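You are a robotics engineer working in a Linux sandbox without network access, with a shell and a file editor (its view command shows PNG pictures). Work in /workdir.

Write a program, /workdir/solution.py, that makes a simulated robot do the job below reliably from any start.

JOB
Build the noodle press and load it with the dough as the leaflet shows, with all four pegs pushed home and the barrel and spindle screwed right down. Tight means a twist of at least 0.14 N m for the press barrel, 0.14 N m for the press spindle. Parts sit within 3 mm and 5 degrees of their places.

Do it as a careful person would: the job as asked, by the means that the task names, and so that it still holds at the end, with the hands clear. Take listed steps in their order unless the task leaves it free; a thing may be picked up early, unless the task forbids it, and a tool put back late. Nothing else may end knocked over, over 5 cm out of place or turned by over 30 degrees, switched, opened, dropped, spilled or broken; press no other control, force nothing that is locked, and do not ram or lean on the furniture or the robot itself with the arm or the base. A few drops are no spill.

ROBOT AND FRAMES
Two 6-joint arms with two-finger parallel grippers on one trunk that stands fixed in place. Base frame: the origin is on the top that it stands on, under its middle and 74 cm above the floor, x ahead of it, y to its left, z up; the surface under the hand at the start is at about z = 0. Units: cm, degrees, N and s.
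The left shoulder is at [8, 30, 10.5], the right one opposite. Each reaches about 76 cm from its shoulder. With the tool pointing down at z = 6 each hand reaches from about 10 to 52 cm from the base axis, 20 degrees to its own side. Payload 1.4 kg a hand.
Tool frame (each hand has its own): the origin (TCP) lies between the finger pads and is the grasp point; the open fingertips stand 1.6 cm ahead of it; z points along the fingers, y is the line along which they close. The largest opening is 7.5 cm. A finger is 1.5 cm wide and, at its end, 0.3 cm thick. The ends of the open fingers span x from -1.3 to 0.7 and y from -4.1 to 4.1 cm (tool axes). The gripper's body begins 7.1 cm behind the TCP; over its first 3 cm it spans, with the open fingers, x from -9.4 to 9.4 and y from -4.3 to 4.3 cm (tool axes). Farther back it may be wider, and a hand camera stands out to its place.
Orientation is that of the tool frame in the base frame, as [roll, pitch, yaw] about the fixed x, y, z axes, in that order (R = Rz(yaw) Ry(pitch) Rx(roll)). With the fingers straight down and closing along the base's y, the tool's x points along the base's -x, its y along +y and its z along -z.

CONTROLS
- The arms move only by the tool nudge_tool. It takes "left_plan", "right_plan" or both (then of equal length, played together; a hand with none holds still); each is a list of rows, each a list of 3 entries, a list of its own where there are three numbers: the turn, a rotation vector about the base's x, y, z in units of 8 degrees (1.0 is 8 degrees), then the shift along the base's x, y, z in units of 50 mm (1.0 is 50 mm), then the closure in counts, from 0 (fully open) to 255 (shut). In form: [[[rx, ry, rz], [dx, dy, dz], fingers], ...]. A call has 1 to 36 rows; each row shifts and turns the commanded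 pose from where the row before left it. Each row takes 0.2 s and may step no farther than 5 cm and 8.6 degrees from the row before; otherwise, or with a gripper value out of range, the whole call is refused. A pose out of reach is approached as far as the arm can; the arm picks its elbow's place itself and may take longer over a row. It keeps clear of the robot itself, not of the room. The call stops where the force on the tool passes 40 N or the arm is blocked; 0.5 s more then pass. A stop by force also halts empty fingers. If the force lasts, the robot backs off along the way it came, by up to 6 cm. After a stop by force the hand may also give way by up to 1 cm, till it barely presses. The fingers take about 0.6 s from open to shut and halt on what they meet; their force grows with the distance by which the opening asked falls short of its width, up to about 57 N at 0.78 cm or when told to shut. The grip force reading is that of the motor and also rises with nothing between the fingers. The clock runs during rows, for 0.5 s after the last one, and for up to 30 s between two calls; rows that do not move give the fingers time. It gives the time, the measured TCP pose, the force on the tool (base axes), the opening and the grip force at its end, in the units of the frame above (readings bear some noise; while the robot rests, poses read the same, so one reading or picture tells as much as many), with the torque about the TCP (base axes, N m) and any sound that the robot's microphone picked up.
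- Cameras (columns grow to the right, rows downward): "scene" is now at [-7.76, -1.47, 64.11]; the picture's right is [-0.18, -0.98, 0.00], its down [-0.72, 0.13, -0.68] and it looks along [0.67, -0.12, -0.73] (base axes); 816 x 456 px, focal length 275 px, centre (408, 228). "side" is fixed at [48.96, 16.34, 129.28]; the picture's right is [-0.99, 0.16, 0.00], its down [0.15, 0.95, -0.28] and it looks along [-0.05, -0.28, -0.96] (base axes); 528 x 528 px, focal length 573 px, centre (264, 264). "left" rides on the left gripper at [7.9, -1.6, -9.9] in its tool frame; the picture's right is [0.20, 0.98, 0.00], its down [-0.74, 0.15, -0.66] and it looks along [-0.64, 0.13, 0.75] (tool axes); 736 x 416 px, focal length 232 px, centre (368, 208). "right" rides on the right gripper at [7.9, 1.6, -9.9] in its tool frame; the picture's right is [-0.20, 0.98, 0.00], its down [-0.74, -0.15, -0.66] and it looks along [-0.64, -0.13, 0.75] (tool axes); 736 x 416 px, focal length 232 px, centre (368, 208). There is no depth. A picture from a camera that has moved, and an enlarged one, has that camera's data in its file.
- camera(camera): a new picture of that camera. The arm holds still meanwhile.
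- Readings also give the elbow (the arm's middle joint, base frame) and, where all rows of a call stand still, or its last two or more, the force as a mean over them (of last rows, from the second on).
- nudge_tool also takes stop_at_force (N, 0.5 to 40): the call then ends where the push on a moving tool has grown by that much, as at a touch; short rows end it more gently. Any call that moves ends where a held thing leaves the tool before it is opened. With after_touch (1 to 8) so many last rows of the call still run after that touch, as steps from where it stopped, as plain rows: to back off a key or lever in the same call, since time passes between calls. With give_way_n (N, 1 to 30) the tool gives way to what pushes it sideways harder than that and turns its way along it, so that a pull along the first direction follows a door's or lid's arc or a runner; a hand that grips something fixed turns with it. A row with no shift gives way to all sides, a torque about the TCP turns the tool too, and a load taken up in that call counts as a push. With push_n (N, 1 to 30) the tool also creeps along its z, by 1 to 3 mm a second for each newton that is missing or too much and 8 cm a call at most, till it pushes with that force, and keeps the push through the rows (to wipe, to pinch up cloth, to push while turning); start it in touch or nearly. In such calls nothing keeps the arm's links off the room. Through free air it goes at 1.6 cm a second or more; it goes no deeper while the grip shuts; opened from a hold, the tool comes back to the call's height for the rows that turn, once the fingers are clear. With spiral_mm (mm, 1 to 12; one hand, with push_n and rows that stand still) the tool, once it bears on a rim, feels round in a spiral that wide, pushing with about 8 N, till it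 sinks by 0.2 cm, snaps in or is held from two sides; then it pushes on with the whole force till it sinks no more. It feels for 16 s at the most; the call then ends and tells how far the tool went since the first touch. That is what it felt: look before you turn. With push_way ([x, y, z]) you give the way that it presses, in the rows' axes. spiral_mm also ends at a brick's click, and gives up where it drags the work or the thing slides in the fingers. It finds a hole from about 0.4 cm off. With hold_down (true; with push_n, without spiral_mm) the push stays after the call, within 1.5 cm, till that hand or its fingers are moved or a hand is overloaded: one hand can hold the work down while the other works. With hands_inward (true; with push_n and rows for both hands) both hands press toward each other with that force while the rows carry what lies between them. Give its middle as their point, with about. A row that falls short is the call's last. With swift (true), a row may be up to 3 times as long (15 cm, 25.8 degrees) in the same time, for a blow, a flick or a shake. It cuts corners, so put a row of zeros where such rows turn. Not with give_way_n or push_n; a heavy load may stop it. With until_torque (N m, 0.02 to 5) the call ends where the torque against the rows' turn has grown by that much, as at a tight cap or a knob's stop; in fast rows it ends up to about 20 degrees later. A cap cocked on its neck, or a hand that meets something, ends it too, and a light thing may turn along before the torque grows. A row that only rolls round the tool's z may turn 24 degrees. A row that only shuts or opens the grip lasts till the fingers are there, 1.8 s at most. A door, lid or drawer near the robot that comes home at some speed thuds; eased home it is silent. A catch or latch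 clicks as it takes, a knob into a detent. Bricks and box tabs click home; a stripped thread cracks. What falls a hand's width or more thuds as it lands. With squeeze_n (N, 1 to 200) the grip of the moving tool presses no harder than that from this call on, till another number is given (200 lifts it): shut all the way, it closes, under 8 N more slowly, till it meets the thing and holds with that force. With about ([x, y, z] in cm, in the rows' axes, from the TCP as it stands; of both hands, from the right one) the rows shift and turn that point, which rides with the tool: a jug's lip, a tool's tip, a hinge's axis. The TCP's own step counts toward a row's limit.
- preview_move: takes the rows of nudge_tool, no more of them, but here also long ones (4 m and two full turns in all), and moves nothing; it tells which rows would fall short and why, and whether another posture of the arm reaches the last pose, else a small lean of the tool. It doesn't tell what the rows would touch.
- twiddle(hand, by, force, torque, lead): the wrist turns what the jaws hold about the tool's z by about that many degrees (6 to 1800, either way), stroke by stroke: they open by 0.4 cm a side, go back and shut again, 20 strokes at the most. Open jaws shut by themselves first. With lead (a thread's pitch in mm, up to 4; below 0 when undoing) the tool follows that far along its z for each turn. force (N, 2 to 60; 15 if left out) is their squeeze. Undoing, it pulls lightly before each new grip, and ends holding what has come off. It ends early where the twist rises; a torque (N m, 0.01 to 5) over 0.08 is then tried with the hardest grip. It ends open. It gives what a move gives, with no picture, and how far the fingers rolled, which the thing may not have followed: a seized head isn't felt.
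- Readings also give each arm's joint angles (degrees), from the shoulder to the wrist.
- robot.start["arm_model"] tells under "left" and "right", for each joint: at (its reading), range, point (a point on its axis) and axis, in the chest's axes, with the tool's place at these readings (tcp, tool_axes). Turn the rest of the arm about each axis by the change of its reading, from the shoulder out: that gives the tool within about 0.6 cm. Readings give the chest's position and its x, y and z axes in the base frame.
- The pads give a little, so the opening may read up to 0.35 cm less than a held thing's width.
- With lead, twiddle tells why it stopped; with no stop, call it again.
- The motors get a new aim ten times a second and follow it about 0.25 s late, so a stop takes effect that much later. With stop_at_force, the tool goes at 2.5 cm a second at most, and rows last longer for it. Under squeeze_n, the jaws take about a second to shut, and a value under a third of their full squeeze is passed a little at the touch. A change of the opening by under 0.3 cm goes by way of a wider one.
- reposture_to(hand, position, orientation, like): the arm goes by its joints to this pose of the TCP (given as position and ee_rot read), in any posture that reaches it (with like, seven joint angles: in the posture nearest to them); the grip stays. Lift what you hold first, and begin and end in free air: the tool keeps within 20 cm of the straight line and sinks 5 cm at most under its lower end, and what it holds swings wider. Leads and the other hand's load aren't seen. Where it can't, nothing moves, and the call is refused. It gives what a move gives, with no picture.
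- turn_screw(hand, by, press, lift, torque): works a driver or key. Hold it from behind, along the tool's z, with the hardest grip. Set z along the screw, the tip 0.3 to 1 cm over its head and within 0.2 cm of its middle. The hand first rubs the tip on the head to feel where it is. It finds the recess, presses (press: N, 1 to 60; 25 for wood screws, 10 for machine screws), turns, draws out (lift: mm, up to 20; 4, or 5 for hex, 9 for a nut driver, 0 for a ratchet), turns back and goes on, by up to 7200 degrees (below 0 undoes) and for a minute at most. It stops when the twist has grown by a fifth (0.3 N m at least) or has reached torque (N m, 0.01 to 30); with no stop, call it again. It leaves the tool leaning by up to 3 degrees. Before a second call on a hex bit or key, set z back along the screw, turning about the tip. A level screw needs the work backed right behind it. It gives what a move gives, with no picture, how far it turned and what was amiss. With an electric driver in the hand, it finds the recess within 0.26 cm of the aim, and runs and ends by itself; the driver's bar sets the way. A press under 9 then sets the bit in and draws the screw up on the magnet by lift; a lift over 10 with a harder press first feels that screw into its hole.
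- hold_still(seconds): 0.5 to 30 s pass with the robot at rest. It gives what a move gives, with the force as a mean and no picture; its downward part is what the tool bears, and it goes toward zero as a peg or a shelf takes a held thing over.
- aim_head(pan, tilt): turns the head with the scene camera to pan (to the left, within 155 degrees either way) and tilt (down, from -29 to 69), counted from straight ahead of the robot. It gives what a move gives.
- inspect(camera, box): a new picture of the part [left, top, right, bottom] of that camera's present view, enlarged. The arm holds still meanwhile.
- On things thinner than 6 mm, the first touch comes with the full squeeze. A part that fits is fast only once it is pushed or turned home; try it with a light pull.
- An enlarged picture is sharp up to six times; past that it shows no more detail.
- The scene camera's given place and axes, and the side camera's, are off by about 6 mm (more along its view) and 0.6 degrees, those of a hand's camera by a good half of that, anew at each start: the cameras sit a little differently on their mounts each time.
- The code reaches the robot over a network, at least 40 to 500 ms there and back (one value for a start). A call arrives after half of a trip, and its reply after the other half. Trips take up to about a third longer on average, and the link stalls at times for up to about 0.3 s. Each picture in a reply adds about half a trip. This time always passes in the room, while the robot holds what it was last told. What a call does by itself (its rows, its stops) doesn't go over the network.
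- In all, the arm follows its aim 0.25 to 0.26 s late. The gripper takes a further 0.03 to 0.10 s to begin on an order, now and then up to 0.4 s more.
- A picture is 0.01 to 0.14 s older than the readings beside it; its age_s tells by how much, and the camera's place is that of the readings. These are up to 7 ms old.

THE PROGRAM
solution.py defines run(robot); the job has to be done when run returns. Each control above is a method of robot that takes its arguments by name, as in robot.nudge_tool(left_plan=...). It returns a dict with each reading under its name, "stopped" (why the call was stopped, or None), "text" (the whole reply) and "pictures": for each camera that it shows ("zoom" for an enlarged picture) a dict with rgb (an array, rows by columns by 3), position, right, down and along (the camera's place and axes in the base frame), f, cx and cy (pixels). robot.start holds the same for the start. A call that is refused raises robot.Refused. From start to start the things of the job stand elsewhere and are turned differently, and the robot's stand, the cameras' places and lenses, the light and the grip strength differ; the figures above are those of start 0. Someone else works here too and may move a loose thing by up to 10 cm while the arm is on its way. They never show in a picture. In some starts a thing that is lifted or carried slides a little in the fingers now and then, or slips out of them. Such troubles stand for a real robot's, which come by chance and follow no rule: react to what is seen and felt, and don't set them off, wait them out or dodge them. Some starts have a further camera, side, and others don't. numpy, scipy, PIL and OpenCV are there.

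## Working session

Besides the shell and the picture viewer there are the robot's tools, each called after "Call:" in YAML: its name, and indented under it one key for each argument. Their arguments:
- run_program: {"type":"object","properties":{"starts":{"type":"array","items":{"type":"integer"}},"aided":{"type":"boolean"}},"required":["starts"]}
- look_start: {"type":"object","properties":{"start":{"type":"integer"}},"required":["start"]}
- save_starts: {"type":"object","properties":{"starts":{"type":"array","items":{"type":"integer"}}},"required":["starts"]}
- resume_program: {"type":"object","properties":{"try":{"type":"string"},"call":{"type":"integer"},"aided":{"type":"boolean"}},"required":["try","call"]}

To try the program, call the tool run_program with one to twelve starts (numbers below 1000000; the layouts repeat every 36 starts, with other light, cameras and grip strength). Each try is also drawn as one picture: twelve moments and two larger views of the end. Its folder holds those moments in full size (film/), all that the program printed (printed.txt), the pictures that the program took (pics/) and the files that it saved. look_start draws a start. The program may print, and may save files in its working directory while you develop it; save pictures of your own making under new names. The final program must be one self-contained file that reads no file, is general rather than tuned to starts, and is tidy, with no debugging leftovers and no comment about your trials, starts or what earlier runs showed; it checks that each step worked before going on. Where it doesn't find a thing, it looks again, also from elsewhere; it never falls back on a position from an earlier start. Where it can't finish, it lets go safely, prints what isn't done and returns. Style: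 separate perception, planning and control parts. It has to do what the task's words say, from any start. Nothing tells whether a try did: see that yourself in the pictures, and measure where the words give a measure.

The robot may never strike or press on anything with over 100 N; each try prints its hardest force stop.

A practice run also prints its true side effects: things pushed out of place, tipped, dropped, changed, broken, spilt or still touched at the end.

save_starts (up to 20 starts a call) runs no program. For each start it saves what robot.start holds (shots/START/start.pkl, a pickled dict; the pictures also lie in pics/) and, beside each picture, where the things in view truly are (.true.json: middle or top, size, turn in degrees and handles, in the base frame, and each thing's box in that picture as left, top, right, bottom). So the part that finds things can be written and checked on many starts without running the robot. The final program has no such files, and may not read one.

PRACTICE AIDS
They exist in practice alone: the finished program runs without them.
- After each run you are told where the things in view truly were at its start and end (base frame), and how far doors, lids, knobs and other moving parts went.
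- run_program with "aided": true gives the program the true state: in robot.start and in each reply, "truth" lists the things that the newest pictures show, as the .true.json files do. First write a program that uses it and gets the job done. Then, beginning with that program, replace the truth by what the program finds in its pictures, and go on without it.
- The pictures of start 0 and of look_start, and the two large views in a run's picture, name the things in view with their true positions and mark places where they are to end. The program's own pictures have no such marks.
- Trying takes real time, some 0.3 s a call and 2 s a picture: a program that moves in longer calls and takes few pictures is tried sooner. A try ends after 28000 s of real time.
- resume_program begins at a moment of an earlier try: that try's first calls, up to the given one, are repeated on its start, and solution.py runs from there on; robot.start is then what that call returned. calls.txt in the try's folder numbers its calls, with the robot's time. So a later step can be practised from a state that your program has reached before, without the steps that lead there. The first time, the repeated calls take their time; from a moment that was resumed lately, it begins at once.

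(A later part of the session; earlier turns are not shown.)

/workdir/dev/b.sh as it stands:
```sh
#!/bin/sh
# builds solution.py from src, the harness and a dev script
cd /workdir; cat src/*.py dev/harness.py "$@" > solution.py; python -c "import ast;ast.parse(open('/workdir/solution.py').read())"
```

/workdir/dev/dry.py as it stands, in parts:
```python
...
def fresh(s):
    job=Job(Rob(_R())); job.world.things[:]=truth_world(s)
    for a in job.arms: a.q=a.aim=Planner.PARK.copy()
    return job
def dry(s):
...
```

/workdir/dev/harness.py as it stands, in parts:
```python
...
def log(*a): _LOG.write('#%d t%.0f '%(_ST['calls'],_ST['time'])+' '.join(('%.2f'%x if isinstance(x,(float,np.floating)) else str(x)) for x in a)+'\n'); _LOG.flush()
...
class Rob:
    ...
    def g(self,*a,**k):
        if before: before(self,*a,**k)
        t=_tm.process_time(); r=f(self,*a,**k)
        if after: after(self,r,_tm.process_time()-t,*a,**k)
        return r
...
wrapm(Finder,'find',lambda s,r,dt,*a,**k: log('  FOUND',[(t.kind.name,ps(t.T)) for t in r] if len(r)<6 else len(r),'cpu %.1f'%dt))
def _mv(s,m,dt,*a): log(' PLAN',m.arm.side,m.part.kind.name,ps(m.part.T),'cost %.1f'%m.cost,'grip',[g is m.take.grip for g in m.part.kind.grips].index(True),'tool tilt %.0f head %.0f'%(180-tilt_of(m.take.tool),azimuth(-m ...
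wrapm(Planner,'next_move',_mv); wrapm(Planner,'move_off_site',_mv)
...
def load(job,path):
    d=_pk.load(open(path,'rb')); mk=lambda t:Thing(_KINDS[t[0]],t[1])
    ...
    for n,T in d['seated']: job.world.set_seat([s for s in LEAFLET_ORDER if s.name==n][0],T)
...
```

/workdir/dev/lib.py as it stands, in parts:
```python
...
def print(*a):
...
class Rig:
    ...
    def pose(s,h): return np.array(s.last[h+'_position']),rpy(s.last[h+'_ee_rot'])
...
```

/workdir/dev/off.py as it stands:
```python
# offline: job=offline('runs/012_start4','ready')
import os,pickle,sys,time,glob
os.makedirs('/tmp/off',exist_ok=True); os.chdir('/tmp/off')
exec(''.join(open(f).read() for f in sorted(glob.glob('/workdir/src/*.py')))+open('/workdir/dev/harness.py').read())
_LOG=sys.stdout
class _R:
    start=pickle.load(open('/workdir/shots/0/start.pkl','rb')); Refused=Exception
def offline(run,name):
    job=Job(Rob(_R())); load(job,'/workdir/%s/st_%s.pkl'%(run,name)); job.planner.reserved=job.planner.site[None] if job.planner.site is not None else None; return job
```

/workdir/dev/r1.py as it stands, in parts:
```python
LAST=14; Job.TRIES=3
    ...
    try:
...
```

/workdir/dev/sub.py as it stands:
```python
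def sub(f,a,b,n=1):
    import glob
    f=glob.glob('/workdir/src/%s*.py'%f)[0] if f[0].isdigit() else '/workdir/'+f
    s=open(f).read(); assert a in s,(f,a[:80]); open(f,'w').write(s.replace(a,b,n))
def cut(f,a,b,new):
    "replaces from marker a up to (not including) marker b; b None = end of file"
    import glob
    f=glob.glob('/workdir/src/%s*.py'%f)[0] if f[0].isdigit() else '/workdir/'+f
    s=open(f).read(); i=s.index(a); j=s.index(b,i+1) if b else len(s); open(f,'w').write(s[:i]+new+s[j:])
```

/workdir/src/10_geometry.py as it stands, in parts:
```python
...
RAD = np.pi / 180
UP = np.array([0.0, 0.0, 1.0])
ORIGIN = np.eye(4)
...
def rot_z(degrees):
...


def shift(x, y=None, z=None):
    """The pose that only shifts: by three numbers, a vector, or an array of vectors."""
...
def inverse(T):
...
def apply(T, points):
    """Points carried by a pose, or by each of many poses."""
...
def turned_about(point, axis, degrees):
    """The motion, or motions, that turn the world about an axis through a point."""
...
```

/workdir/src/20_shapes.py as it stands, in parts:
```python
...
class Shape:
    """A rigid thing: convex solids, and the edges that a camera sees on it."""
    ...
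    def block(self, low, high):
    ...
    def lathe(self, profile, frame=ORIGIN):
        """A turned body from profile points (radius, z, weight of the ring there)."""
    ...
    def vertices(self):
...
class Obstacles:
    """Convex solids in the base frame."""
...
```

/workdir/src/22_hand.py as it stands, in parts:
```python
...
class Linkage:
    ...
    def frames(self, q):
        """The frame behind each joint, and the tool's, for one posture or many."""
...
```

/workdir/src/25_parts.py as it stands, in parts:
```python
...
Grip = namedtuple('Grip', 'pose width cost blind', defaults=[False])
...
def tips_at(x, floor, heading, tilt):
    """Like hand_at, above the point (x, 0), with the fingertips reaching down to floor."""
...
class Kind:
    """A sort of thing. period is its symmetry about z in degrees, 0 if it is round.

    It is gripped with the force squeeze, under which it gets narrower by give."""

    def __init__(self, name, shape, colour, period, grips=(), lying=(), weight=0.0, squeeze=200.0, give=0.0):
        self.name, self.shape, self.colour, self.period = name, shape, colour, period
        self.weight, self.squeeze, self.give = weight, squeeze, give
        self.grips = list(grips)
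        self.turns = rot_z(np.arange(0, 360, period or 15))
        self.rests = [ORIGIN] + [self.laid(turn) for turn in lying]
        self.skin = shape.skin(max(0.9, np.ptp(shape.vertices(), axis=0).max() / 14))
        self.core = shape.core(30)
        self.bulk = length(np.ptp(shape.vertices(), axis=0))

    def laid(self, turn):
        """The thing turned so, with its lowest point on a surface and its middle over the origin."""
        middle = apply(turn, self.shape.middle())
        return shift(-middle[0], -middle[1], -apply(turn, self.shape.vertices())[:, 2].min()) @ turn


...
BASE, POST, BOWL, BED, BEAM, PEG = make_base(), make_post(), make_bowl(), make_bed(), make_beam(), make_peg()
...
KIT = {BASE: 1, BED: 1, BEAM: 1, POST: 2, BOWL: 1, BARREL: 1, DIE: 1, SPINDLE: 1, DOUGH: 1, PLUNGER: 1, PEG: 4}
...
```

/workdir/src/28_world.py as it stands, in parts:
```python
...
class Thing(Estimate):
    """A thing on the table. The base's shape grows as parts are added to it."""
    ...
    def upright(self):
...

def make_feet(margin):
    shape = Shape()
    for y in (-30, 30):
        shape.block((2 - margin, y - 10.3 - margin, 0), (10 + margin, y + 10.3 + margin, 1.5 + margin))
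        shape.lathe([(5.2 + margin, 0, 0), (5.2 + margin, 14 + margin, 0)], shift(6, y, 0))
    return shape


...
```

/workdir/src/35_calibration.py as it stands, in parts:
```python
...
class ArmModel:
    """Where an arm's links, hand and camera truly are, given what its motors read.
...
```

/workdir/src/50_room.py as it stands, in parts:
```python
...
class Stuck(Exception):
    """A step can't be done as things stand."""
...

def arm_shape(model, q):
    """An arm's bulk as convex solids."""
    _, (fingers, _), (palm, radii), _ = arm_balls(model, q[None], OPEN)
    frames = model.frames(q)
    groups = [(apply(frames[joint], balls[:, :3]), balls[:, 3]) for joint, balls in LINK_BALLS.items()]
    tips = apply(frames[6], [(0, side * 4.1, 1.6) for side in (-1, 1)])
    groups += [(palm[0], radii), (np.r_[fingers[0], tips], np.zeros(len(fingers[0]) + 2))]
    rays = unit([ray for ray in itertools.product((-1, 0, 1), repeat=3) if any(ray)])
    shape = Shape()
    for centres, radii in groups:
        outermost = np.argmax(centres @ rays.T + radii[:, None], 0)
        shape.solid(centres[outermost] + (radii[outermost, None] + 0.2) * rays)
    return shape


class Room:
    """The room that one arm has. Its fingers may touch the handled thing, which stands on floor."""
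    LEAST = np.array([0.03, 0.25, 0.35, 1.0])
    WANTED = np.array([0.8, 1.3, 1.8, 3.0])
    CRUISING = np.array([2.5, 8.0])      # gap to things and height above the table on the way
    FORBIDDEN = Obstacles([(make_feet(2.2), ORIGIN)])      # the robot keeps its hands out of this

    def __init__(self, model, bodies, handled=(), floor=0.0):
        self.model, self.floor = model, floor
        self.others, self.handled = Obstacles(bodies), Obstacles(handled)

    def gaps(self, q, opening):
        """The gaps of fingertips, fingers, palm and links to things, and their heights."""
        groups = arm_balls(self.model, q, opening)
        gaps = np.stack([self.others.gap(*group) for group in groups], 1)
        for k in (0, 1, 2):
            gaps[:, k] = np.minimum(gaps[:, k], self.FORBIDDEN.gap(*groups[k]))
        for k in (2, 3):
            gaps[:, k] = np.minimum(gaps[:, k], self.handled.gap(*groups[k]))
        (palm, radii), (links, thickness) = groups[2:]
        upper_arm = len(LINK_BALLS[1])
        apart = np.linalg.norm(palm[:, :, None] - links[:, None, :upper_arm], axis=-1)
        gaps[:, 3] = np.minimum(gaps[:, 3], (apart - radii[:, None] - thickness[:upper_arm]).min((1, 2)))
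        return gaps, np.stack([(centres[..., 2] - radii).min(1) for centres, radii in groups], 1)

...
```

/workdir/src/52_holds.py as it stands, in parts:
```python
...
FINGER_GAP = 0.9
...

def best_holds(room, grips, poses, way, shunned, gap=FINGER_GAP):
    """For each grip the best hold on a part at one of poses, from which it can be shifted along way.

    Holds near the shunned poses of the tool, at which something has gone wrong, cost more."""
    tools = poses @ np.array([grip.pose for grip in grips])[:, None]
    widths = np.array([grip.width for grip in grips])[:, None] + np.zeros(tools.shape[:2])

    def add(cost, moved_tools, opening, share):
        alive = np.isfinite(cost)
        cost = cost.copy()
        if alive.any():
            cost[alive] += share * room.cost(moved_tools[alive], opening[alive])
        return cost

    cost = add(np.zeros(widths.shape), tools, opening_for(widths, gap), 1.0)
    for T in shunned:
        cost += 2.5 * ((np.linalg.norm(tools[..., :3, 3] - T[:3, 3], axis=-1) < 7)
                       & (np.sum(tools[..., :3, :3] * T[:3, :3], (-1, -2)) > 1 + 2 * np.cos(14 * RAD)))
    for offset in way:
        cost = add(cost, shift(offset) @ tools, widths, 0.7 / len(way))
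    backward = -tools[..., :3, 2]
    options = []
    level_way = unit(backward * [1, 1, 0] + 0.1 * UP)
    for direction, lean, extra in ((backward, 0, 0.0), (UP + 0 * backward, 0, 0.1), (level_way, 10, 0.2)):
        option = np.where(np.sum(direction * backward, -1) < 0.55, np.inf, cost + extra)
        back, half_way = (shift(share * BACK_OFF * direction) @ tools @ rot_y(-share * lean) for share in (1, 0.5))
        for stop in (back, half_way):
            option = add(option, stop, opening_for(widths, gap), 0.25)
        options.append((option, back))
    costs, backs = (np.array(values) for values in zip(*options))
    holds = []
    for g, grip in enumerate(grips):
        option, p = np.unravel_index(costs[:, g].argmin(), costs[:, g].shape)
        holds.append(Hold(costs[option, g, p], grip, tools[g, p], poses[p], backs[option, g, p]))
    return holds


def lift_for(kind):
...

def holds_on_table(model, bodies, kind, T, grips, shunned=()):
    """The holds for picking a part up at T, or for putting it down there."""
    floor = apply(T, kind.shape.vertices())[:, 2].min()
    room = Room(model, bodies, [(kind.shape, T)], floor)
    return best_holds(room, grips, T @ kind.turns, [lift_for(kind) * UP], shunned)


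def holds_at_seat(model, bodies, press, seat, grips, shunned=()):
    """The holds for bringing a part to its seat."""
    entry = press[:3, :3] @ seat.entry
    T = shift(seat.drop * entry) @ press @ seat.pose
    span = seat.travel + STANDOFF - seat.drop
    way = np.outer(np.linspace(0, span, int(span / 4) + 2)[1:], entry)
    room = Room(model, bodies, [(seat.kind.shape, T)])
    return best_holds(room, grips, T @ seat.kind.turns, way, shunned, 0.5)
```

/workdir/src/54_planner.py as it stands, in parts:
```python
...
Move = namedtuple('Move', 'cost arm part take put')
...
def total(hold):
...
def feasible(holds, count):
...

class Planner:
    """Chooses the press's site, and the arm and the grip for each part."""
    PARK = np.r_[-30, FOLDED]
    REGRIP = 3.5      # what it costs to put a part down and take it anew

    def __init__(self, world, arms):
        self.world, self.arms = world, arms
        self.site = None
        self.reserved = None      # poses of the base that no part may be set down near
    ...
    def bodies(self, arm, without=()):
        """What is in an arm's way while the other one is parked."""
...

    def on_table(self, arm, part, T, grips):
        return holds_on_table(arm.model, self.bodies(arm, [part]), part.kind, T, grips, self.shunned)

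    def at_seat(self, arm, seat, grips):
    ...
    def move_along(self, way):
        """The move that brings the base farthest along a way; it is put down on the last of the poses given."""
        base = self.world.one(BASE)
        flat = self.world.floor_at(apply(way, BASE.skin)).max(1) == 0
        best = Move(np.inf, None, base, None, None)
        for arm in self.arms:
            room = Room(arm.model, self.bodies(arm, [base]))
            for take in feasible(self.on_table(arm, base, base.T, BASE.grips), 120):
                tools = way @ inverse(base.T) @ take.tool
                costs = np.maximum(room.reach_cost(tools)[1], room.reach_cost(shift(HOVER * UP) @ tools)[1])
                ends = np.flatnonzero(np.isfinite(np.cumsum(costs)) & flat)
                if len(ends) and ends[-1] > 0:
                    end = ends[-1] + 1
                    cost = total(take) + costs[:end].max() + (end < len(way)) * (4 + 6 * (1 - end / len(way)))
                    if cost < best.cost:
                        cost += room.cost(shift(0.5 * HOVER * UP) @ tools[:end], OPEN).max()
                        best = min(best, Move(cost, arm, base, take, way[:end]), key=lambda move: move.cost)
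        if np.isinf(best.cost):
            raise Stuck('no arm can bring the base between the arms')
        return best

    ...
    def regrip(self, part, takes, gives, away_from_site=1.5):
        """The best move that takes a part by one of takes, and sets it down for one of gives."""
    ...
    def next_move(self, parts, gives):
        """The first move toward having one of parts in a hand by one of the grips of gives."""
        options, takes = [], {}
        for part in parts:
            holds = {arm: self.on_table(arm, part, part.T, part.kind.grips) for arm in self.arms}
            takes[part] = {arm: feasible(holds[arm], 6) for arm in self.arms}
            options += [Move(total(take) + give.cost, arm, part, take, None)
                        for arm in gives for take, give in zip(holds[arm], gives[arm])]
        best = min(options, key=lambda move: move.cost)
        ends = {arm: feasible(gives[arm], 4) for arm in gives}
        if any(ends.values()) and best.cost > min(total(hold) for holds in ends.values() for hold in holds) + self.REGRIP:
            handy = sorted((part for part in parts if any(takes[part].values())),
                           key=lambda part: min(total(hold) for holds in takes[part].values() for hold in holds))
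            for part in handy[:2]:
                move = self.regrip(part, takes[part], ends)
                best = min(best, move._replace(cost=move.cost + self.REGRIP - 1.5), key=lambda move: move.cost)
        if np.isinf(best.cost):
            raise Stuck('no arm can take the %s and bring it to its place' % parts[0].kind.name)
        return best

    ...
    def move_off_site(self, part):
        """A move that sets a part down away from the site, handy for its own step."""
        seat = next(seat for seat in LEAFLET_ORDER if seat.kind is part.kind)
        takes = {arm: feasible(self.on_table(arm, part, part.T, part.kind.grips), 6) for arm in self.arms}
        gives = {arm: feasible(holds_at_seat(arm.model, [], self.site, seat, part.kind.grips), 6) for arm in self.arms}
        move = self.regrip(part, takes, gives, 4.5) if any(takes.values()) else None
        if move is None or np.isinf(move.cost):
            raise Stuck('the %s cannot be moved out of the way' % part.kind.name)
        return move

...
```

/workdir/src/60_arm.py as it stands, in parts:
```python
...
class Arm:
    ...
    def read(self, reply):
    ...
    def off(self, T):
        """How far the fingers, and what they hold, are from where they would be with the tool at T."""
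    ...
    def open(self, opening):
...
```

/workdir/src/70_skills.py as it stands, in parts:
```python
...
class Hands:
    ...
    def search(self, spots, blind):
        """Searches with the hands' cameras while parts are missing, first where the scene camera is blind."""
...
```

```bash
cd /workdir; export OMP_NUM_THREADS=1; cat > /tmp/t3.py <<'EOF'
exec(open('/workdir/dev/off.py').read())
from scipy.optimize import minimize
m=ArmModel('right'); m.state[:]=0
D=[]
for run,op in (('026',7.5),('030',3.3)):
    for qs,_,t in pickle.load(open('/workdir/runs/%s_start14/probe.pkl'%run,'rb')):
        r=re.search(r'\(row (\d+):',t); f=int(r[1]) if r else 35
        if f>21:
            D+=[(q,op,0) for q in qs[f-3:f-1]]
            if r: D.append((qs[f-1],op,1))
Q=np.array([d[0] for d in D]); OP=np.array([d[1] for d in D]); Y=np.array([d[2] for d in D])>0
print(len(Y),Y.sum())
Fr=m.frames(Q); T=Fr[6]; R,P=T[:,:3,:3],T[:,:3,3]-[6,-30,0]
A=Fr[1][:,:3,3]-[6,-30,0]; U=Fr[1][:,:3,2]; X=Fr[0][:,:3,0]
def gap(p):
    h=p[:12].reshape(3,4); c=np.r_[h[:,:3],h[:,:3]*[1,-1,1],[p[12:15]]]; r=np.r_[h[:,3],h[:,3],p[15]]
    c=c+np.array([1,1,1,-1,-1,-1,0])[None,:,None]*OP[:,None,None]/2*[0,1,0]
    W=np.einsum('nij,npj->npi',R,c)+P[:,None]
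    d=abs(W-[0,0,p[17]-20])-[0,abs(p[16]),20]
    g1=np.linalg.norm(np.maximum(d,0),axis=-1)-r-p[18]
    S=X*p[19]+[0,0,p[20]]
    g2=np.linalg.norm(W-S[:,None],axis=-1)-r-p[21]
    d=W-A[:,None]; t=np.clip(np.einsum('npi,ni->np',d,U),0,26); g3=np.linalg.norm(d-t[...,None]*U[:,None],axis=-1)-r-p[22]
    return np.concatenate([g1,g2,g3],1)
w=np.where(Y,2.,1.)
def loss(p,s):
    G=gap(p); g=-0.1*np.log(np.exp(-np.clip(G,-5,20)/0.1).sum(1)); return -(w*np.log(2e-2+1/(1+np.exp(np.clip(np.where(Y,g,-g)/s,-40,40))))).sum()+30*(p[21]-4.5)**2
rng=np.random.default_rng(int(sys.argv[1]))
for it in range(3):
    p=np.r_[-0.5,0,-0.3,1.5, -0.5,1.2,-5.5,2, -4.5,0,-5.8,4, 9,1.6,-10.5,1.5, 7.7,4.3,3.5, 2.3,9.7,4.5,3.5]+rng.normal(size=23)*0.5
    for s in (0.4,0.2,0.12): r=minimize(loss,p,args=(s,),method='L-BFGS-B',options=dict(maxiter=45)); p=r.x
    G=gap(p); g=G.min(1)
    print('%.0f'%r.fun,p.round(1),'\n   good',np.percentile(g[~Y],[0,1,5,20]).round(1),'bad',np.percentile(g[Y],[5,50,75,90,97,100]).round(1),np.bincount(G[Y].argmin(1),minlength=21),flush=True)
EOF
timeout 550 python /tmp/t3.py 0 & timeout 550 python /tmp/t3.py 1; wait
```

```text
1974 514
950 [ -0.3   0.1  -0.2   1.6   0.    1.7  -5.9   1.5  -4.3  -1.8  -6.4   4.9   8.5   2.  -11.1   2.2   6.9   4.5   3.7   1.9   9.9   4.5   3.8] 
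   good [-1.9 -0.6 -0.3  0.1] bad [-0.8 -0.2 -0.   0.2  0.4  5. ] [ 59  19  31  99  23  29   0   0  29  19   1  38  31  34   0   0   0   0   0   0 102]
1974 514
951 [ -0.3   0.2  -0.3   1.6   0.1   1.7  -5.9   1.4  -4.2  -1.8  -6.4   4.9   8.5   2.  -11.1   2.2   6.9   4.6   3.7   1.9   9.9   4.5   3.8] 
   good [-1.9 -0.6 -0.3  0.1] bad [-0.8 -0.2 -0.   0.2  0.4  5. ] [ 58  19  31  98  21  32   0   0  29  20   1  38  31  34   0   0   0   0   0   0 102]
951 [ -0.3   0.1  -0.3   1.7   0.    1.6  -5.9   1.5  -4.3  -1.8  -6.4   4.9   8.5   2.  -11.1   2.2   6.9   4.6   3.7   1.9   9.9   4.5   3.8] 
   good [-1.9 -0.6 -0.3  0.1] bad [-0.8 -0.2 -0.   0.2  0.4  5. ] [ 59  19  31  99  22  30   0   0  29  19   1  38  31  34   0   0   0   0   0   0 102]
950 [ -0.3   0.1  -0.2   1.6  -0.    1.6  -5.9   1.5  -4.3  -1.8  -6.5   4.9   8.5   2.  -11.2   2.2   6.9   4.5   3.8   1.9   9.9   4.5   3.8] 
   good [-1.9 -0.6 -0.3  0.1] bad [-0.8 -0.2 -0.   0.2  0.4  5. ] [ 60  19  30 100  23  28   0   0  29  19   1  38  31  34   0   0   0   0   0   0 102]
951 [ -0.3   0.1  -0.2   1.6   0.1   1.7  -5.9   1.4  -4.3  -1.8  -6.4   4.9   8.5   2.  -11.1   2.2   6.9   4.5   3.7   1.8   9.9   4.5   3.7] 
   good [-1.9 -0.6 -0.3  0.1] bad [-0.8 -0.2 -0.   0.2  0.4  5. ] [ 59  19  31  99  22  30   0   0  29  19   1  38  31  34   0   0   0   0   0   0 102]
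951 [ -0.3   0.1  -0.3   1.6   0.1   1.7  -5.9   1.4  -4.3  -1.8  -6.4   4.9   8.5   2.  -11.1   2.2   6.9   4.5   3.7   1.9   9.9   4.5   3.7] 
   good [-1.9 -0.6 -0.3  0.1] bad [-0.8 -0.2 -0.1  0.2  0.4  5. ] [ 59  19  31  99  22  30   0   0  29  19   1  38  31  34   0   0   0   0   0   0 102]
```

```bash
cd /workdir; export OMP_NUM_THREADS=1; cat > /tmp/e.py <<'EOF'
exec(open('/workdir/dev/sub.py').read())
cut('28','def make_feet(margin)','WALL =','''def make_feet():
    shape = Shape()
    for y in (-30, 30):
        shape.block((2.3, y - 10.1, 0), (9.7, y + 10.1, 0.3))
        shape.lathe([(3.9, 0, 0), (3.9, 5, 0), (5.2, 7, 0), (5.2, 14, 0)], shift(6, y, 0))
    return shape


ARM_FEET = make_feet()
''')
sub('50','''    FORBIDDEN = Obstacles([(make_feet(2.2), ORIGIN)])      # the robot keeps its hands out of this
''','')
sub('50','''        for k in (0, 1, 2):
            gaps[:, k] = np.minimum(gaps[:, k], self.FORBIDDEN.gap(*groups[k]))
''','''        gaps[:, 2] = np.minimum(gaps[:, 2], self_gap(self.model.linkage, q, opening) - 0.15)
''')
sub('50','''def arm_shape(model, q):''','''def self_gap(linkage, q, opening):
    """How much nearer the robot would let the hand come to the feet, the shoulder and the upper arm."""
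    finger = np.array([(-0.3, 0.1, -0.25), (0, 1.7, -5.9), (-4.3, -1.8, -6.4)])
    finger = finger + np.multiply.outer(np.broadcast_to(opening, len(q)), [[0, 0.5, 0]])
    camera = np.tile([8.5, -2 * linkage.sign, -11.1], (len(q), 1, 1))
    frames = linkage.frames(q)
    centres = apply(frames[6], np.concatenate([finger, finger * [1, -1, 1], camera], 1))
    from_feet = np.abs(np.abs(centres) - [6, 30, 0]) - [0, 6.9, 4.5]
    from_shoulder = centres - apply(frames[1], [(0, 0, 0)]) + 0.6 * UP
    from_upper_arm = np.abs(apply(inverse(frames[1]), centres) - 13 * UP) - 13 * UP
    gaps = np.min([np.linalg.norm(np.maximum(from_feet, 0), axis=-1) - 3.7, np.linalg.norm(from_shoulder, axis=-1) - 4.5,
                   np.linalg.norm(np.maximum(from_upper_arm, 0), axis=-1) - 3.8], 0)
    return (gaps - [1.6, 1.5, 4.9, 1.6, 1.5, 4.9, 2.2]).min(1)


def arm_shape(model, q):''')
sub('50','from_feet = np.abs(np.abs(centres) - [6, 30, 0]) - [0, 6.9, 4.5]','from_feet = np.min([np.abs(centres - [6, y, 0]) for y in (-30, 30)], 0) - [0, 6.9, 4.5]')
EOF
python /tmp/e.py; cat > /tmp/t4.py <<'EOF'
__name__='x'; exec(open('/workdir/dev/dry.py').read())
job=fresh(4); W=job.world; W.things[:]=[t for t in W.things if t.kind not in KIT]; P=job.planner
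cases=[(14.5,-35.8,85),(10.2,-16.3,82),(10.1,-44.9,-37),(11.5,-37.4,2),(14,-17.5,103),(4.8,-16.4,57),(14.4,-41,-21),(5.2,-16.1,-92)]
def slack(g,yaw,lean):
    c=apply(g.pose,[0.1,0,0.9]); ax=np.cross(g.pose[:3,1],UP)
    T=turned_about(c,UP,yaw)@turned_about(c,ax,lean)@g.pose
    return g._replace(pose=shift(0,0,abs(np.sin(lean*RAD))*(g.width/2+1.2))@T)
shaft=[Grip(tips_at(x,0.2,h,t),0.93,1) for x in (0.4,1.3) for h in (0,180) for t in (-25,-12,0,20,35)]
more=[Grip(tips_at(-1.6,0.3,h,t),1.55,1) for h in (0,180) for t in (-35,-25)]
cross=[Grip(tips_at(-1.6,1.02,h,t),1.55,1) for h in (90,-90) for t in (-25,-12,0,15)]
endw=[Grip(tips_at(0,0.2,0,0),4.8,1)._replace(pose=rot_z(h)@tips_at(0,0.2,0,t)) for h in (90,-90) for t in (-25,-12,0,20,35)]
sets={'nom':PEG.grips,'more':more,'cross':cross,'shaft':shaft,'endw':endw}
sets['yaw']=[slack(g,y,0) for g in PEG.grips+more for y in (-30,-15,15,30)]
sets['lean']=[slack(g,0,l) for g in PEG.grips+more for l in (-12,12)]
sets['shaft yaw']=[slack(g,y,0) for g in shaft for y in (-25,25)]
sets['shaft lean']=[slack(g,y,l) for g in shaft for y in (-25,0,25) for l in (-10,10)]
sets['all']=[slack(g,y,l) for g in PEG.grips+more for y in (-30,-15,15,30) for l in (-12,12)]
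print(list(sets))
for x,y,a in cases:
    T=shift(x,y,0)@rot_z(a); part=Thing(PEG,T); W.things.append(part)
    print((x,y,a),' | '.join(' '.join('%4.1f'%min(h.cost for h in P.on_table(arm,part,T,G)) for arm in job.arms) for G in sets.values()),flush=True)
    W.things.remove(part)
EOF
python /tmp/t4.py
```

```text
['nom', 'more', 'cross', 'shaft', 'endw', 'yaw', 'lean', 'shaft yaw', 'shaft lean', 'all']
(14.5, -35.8, 85)  inf  1.2 |  inf  0.8 |  inf  inf |  inf  inf |  inf  inf |  inf  0.4 |  inf  0.5 |  inf  inf |  inf  inf |  inf  0.3
(10.2, -16.3, 82)  2.4  inf |  inf  2.0 |  inf  inf |  0.0  0.3 |  inf  inf |  1.7  0.2 |  1.7  1.7 |  0.0  0.1 |  0.0  0.1 |  0.8  0.3
(10.1, -44.9, -37)  inf  0.3 |  inf  0.3 |  inf  0.6 |  inf  0.1 |  inf  0.5 |  inf  0.3 |  inf  0.2 |  inf  0.1 |  inf  0.1 |  inf  0.3
(11.5, -37.4, 2)  inf  inf |  inf  inf |  inf  inf |  inf  inf |  inf  inf |  inf  inf |  inf  inf |  inf  3.3 |  inf  1.0 |  inf  inf
(14, -17.5, 103)  inf  inf |  inf  inf |  inf  1.7 |  inf  inf |  6.2  inf |  2.3  3.1 |  1.2  1.5 |  inf  2.9 |  3.8  2.6 |  0.2  1.4
(4.8, -16.4, 57)  inf  inf |  inf  inf |  inf  3.4 |  0.5  0.2 |  inf  inf |  inf  inf |  inf  inf |  0.8  0.2 |  0.3  0.2 |  inf  inf
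(14.4, -41, -21)  inf  inf |  inf  2.7 |  inf  1.6 |  inf  0.4 |  inf  1.6 |  inf  0.3 |  inf  0.3 |  inf  0.2 |  inf  0.2 |  inf  0.3
(5.2, -16.1, -92)  inf  1.4 |  inf  inf |  1.7  0.2 |  inf  inf |  inf  inf |  0.0  0.4 |  0.5  1.1 |  inf  0.7 |  inf  0.6 |  0.0  0.2
```

```bash
cd /workdir; export OMP_NUM_THREADS=1; cat > /tmp/e.py <<'EOF'
exec(open('/workdir/dev/sub.py').read())
sub('25','''    It is gripped with the force squeeze, under which it gets narrower by give."""

    def __init__(self, name, shape, colour, period, grips=(), lying=(), weight=0.0, squeeze=200.0, give=0.0):''',
'''    It is gripped with the force squeeze, under which it gets narrower by give.
    The spare grips only serve to move it from an awkward place or to stand it up."""

    def __init__(self, name, shape, colour, period, grips=(), spare=(), lying=(), weight=0.0, squeeze=200.0, give=0.0):''')
sub('25','self.grips = list(grips)','self.grips, self.spare = list(grips), list(spare)')
import re
f='/workdir/src/25_parts.py'; s=open(f).read(); s=re.sub(r'grips, \[rot_',r'grips, [], [rot_',s); open(f,'w').write(s)
sub('25','''    return Kind('peg', shape, 'dark wood', 360, grips, [],''','''    spare = [Grip(tips_at(-1.6, 0.3, heading, -28), 1.55, 0.2) for heading in (0, 180)]
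    spare += [Grip(tips_at(-1.6, 1.02, heading, tilt), 1.55, 0.6) for heading in (-90, 90) for tilt in (-20, 0, 16)]
    spare += [Grip(tips_at(x, 0.2, heading, tilt), 0.93, 0.7)
              for x in (0.4, 1.3) for heading in (0, 180) for tilt in (-20, 0, 20)]
    return Kind('peg', shape, 'dark wood', 360, grips, spare,''')
sub('52','''def best_holds(room, grips, poses, way, shunned, gap=FINGER_GAP):
    """For each grip the best hold on a part at one of poses, from which it can be shifted along way.
''','''def best_holds(room, grips, poses, way, shunned, gap=FINGER_GAP, extra=0.0):
    """For each grip the best hold on a part at one of poses, from which it can be shifted along way.
''')
sub('52','''    widths = np.array([grip.width''','''    poses = np.broadcast_to(poses, tools.shape)
    widths = np.array([grip.width''')
sub('52','cost = add(np.zeros(widths.shape), tools','cost = add(np.zeros(widths.shape) + extra, tools')
sub('52','for direction, lean, extra in','for direction, lean, price in')
sub('52','cost + extra)','cost + price)')
sub('52','poses[p], backs','poses[g, p], backs')
cut('52','def holds_on_table','def holds_at_seat','''ASKEW = np.array(list(itertools.product((0, -15, 15, -28, 28), (0, -10, 10))))      # degrees of turn and of lean


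def askew_poses(grip):
    """Poses beside a peg's own from which the shutting fingers turn it into this grip."""
    pad, across = apply(grip.pose, (0.1, 0, 0.9)), np.cross(grip.pose[:3, 1], UP)
    rise = np.abs(np.sin(ASKEW[:, 1] * RAD)) * (grip.width / 2 + 1.2)
    return shift(np.outer(rise, UP)) @ turned_about(pad, UP, ASKEW[:, 0]) @ turned_about(pad, across, ASKEW[:, 1])


def holds_on_table(model, bodies, kind, T, grips, shunned=(), askew=False):
    """The holds for picking a part up at T, or for putting it down there."""
    floor = apply(T, kind.shape.vertices())[:, 2].min()
    room = Room(model, bodies, [(kind.shape, T)], floor)
    poses = np.array([askew_poses(grip) for grip in grips]) if askew else kind.turns
    extra = np.abs(ASKEW) @ (0.03, 0.12) if askew else 0.0
    return best_holds(room, grips, T @ poses, [lift_for(kind) * UP], shunned, extra=extra)


''')
sub('54','''    def on_table(self, arm, part, T, grips):
        return holds_on_table(arm.model, self.bodies(arm, [part]), part.kind, T, grips, self.shunned)
''','''    def on_table(self, arm, part, T, grips, askew=False):
        return holds_on_table(arm.model, self.bodies(arm, [part]), part.kind, T, grips, self.shunned, askew)

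    def takes(self, part):
        """For each arm the handiest holds on a part that is to be set down elsewhere."""
        grips, askew = part.kind.grips + part.kind.spare, part.kind is PEG and part.upright()
        return {arm: feasible(self.on_table(arm, part, part.T, grips, askew), 6) for arm in self.arms}
''')
cut('54','        options, takes = [], {}','        if np.isinf(best.cost):\n            raise Stuck(\'no arm can take the','''        best = min((Move(total(take) + give.cost, arm, part, take, None) for part in parts for arm in gives
                    for take, give in zip(self.on_table(arm, part, part.T, part.kind.grips), gives[arm])),
                   key=lambda move: move.cost)
        ends = {arm: feasible(gives[arm], 4) for arm in gives}
        if best.cost > least_cost(ends) + self.REGRIP:
            takes = {part: self.takes(part) for part in parts}
            for part in sorted(parts, key=lambda part: least_cost(takes[part]))[:2]:
                move = self.regrip(part, takes[part], ends)
                best = min(best, move._replace(cost=move.cost + self.REGRIP - 1.5), key=lambda move: move.cost)
''')
sub('54','''class Planner:''','''def least_cost(holds_by_arm):
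    return min((total(hold) for holds in holds_by_arm.values() for hold in holds), default=np.inf)


class Planner:''')
sub('54','''        takes = {arm: feasible(self.on_table(arm, part, part.T, part.kind.grips), 6) for arm in self.arms}
        gives =''','''        gives =''')
sub('54','''        move = self.regrip(part, takes, gives, 4.5) if any(takes.values()) else None
        if move is None or np.isinf(move.cost):''','''        move = self.regrip(part, self.takes(part), gives, 4.5)
        if np.isinf(move.cost):''')
sub('dev/harness.py',"for g in m.part.kind.grips]","for g in m.part.kind.grips+m.part.kind.spare]")
EOF
python /tmp/e.py; (python dev/dry.py 0 1 3 4 7 9 12 13 > /tmp/d1.txt 2>&1 &  python dev/dry.py 14 16 19 20 22 24 2 5 > /tmp/d2.txt 2>&1; wait); cat /tmp/d1.txt /tmp/d2.txt
```

```text
0  (33.50 -9.00 0.00 y77.3 cpu10 baser3 postL1 postL1 bowlR1 bedR1 pegR5R2p1 pegR5L2p0 dieR1 barrR0t52/5 dougR2 plunR1 beamR4 pegR2p1 pegR5L1p0 spinR0t98/2 cpu 17
1  (33.50 10.00 0.00 y104.0 cpu10 basel0 postL1 postL1 bowlL1 bedL1 pegR4p0 pegL3p1 dieR1 barrR0t52/5 dougR2 plunR1 beamL1 pegR1p0 pegR5L2p1 spinR1t98/2 cpu 14
3  (36.50 11.00 0.00 y103.9 cpu9 off:die basel0 postL1 postL2 bowlR1 bedL0 pegR6L3p1 pegL5R2p0 dieL1 barrL0t45/5 dougR2 plunL0 beamL3 pegL2p1 pegR1p0 spinR3L1t90/2 cpu 18
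4  (33.50 5.00 0.00 y87.2 cpu11 off:bowl off:bed basel1 postL3 postL3 bowlL1 bedL0 pegL5p1 pegR4p1 dieR1 barrR1t45/4 dougR2 plunR1 beamL3 pegR4L1p1 pegR5R1p1 spinR0t90/2 cpu 19
7  (35.00 14.00 0.00 y108.0 cpu7 basel0 postL1 postL1 bowlR1 bedL0 pegR2p0 pegR5L3p1 dieL1 barrL0t45/5 dougL2 plunL1 beamL2 pegR1p0 pegL1p1 spinL1t90/2 cpu 11
9  (33.50 5.00 0.00 y87.2 cpu11 basel0 postL1 postL1 bowlR1 bedL0 pegR5R2p1 pegL6L3p1 dieR1 barrR0t45/4 dougR2 plunL1 beamL3 pegR4R1p1 pegR4L1p1 spinR1t90/2 cpu 20
12  (33.50 0.00 0.00 y100.0 cpu11 baser1 postL1 postL1 bowlR1 bedL1 pegL4p1 pegR5R3p1 dieR1 barrR0t45/4 dougR2 plunR0 beamL3 pegR5L1p1 pegR2p1 spinR1t90/2 cpu 17
13  (33.50 -7.00 0.00 y80.0 cpu11 baser0 postL1 postL1 bowlR1 bedL1 pegR3p1 pegR5L2p0 dieR1 barrR0t52/5 dougR2 plunR0 beamR2 pegR3R1p1 pegR4L1p0 spinR0t98/2 cpu 17
14  (36.50 -4.00 0.00 y74.8 cpu11 baser0 postL1 postL1 bowlR1 bedL0 pegR3p0 pegR6L3p0 dieL1 barrR0t45/5 dougR2 plunL0 beamL4R1 pegR2p0 pegR7L1p0 spinR0t90/2 cpu 17
16  (36.50 10.00 0.00 y102.7 cpu9 basel1 postL1 postL2 bowlR1 bedL0 pegR3p0 pegR5L2p1 dieR2 barrR0t45/5 dougR2 plunL0 beamL2 pegR3R1p0 pegR4L1p1 spinR3L1t90/2 cpu 19
19  (30.50 1.00 0.00 y81.6 cpu10 off:bed basel1 postL1 postL1 bowlR1 bedL0 pegR4R2p1 pegR6L2p1 dieR1 barrR1t45/4 dougR2 plunR1 beamL2 pegR4R2p1 pegR5L1p1 spinR0t98/2 cpu 21
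20  (33.50 -12.00 0.00 y73.5 cpu8 baser1 postL1 postL1 bowlR1 bedR1 pegR5L2p0 pegR3p1 dieR1 barrR0t45/5 dougR2 plunR0 beamR2 pegR4L1p0 pegR5R1p1 spinR1t98/2 cpu 15
22  (33.50 10.00 0.00 y104.0 cpu9 basel0 postL1 postL1 bowlR1 bedL0 pegR4p0 pegL3p1 dieL1 barrR0t52/5 dougR2 plunR1 beamL4L1 pegR2p0 pegL2p1 spinR1t98/2 cpu 12
24  (33.50 0.00 0.00 y80.0 cpu11 baser0 postL1 postL1 bowlR1 bedL0 pegR3p1 pegR5L3p1 dieR1 barrR0t45/4 dougR2 plunR1 beamL4R1 pegR4R1p1 pegR4L1p1 spinR0t90/2 cpu 19
2  (33.50 -8.00 0.00 y78.6 cpu10 off:die baser0 postL1 postL1 bowlR1 bedL4L1 pegR6L2p0 pegR2p1 dieR1 barrR0t52/5 dougR2 plunL1 beamL4R2 pegR4L1p0 pegR1p1 spinR1t98/2 cpu 20
5  (33.50 10.00 0.00 y104.0 cpu9 basel0 postL1 postL1 bowlR1 bedL1 pegR3p0 pegL3p1 dieL1 barrR0t52/5 dougR2 plunL1 beamL1 pegR1p0 pegR4L1p1 spinR1t98/2 cpu 13
```

```bash
cd /workdir; dev/b.sh dev/r1.py
```

```text
(no output)
```

Call:
resume_program:
  try: "029_start4"
  call: 856

```text
start 4: the program ran to its end; ended at 1946 s after 97 calls; force stops 0; side effects: none; picture: runs/031_start4/film.png
truly, at the start (base frame, cm): press base middle [53.3, 17.3, 1.6], turned -162.0 degrees; press post middle [48.8, 48.6, 13.3], turned -92.0 degrees; press post middle [48.6, 39.6, 13.3], turned -92.0 degrees; steel bowl middle [24.0, 1.1, 2.2], turned -81.0 degrees; press bed middle [26.7, 20.9, 1.3], turned 180.0 degrees; noodle die middle [8.6, -7.6, 0.8], turned 124.0 degrees; rice dough middle [29.4, -43.2, 1.4], turned -40.0 degrees; press plunger middle [41.4, -40.4, 2.4], turned -23.0 degrees; press beam middle [25.3, 45.3, 1.5], turned 81.0 degrees; press peg middle [25.6, -22.6, 1.4], turned 88.0 degrees; press peg middle [25.1, -29.7, 1.4], turned -65.0 degrees; press peg middle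 [23.7, -16.9, 1.4], turned 31.0 degrees; press peg middle [5.2, -16.1, 0.9], turned -92.0 degrees; press barrel middle [30.7, -22.5, 3.6], turned -90.0 degrees; press spindle middle [41.7, -27.1, 4.4], turned -136.0 degrees; fittings tray middle [32.2, -22.5, 1.6], turned -90.0 degrees
truly, at the end (base frame, cm): press base middle [37.7, 5.3, 1.6], turned -91.0 degrees; press post middle [37.5, -2.7, 13.4], turned -91.0 degrees; press post middle [37.9, 13.3, 13.4], turned 88.0 degrees; steel bowl middle [37.6, 5.3, 5.0], turned -56.0 degrees; press bed middle [37.7, 5.3, 10.1], turned -92.0 degrees; press plunger middle [37.7, 5.3, 17.5], turned -45.0 degrees; press beam middle [37.7, 5.3, 22.4], turned -92.0 degrees; press peg middle [37.5, -2.7, 24.3], turned 89.0 degrees; press peg middle [37.4, -2.7, 11.5], turned 89.0 degrees; press peg middle [38.0, 13.3, 11.5], turned -92.0 degrees; press peg middle [38.0, 13.3, 24.3], turned -91.0 degrees; press barrel middle [37.7, 5.3, 13.7], turned -17.0 degrees; press spindle middle [41.9, -25.6, 1.9], turned -108.0 degrees; frame tray middle [37.7, 44.4, 1.4], turned -92.0 degrees; fittings tray middle [32.2, -22.5, 1.6], turned -90.0 degrees; blue napkin middle [37.2, -70.8, 1.5], its own corners [[34.3, -61.8, 2.6], [29.8, -77.7, 0.1], [44.2, -75.4, 0.1], [44.4, -61.1, 0.1]], 29% lying open
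2d'%k); at='s%02d'%k
    ~~~~~~~~~~^^^^^^^^^^^^^^^^^^^
  File "solution.py", line 2779, in insist
    raise Stuck(str(trouble))
<run_path>.Stuck: no arm can take the spindle and bring it to its place
```

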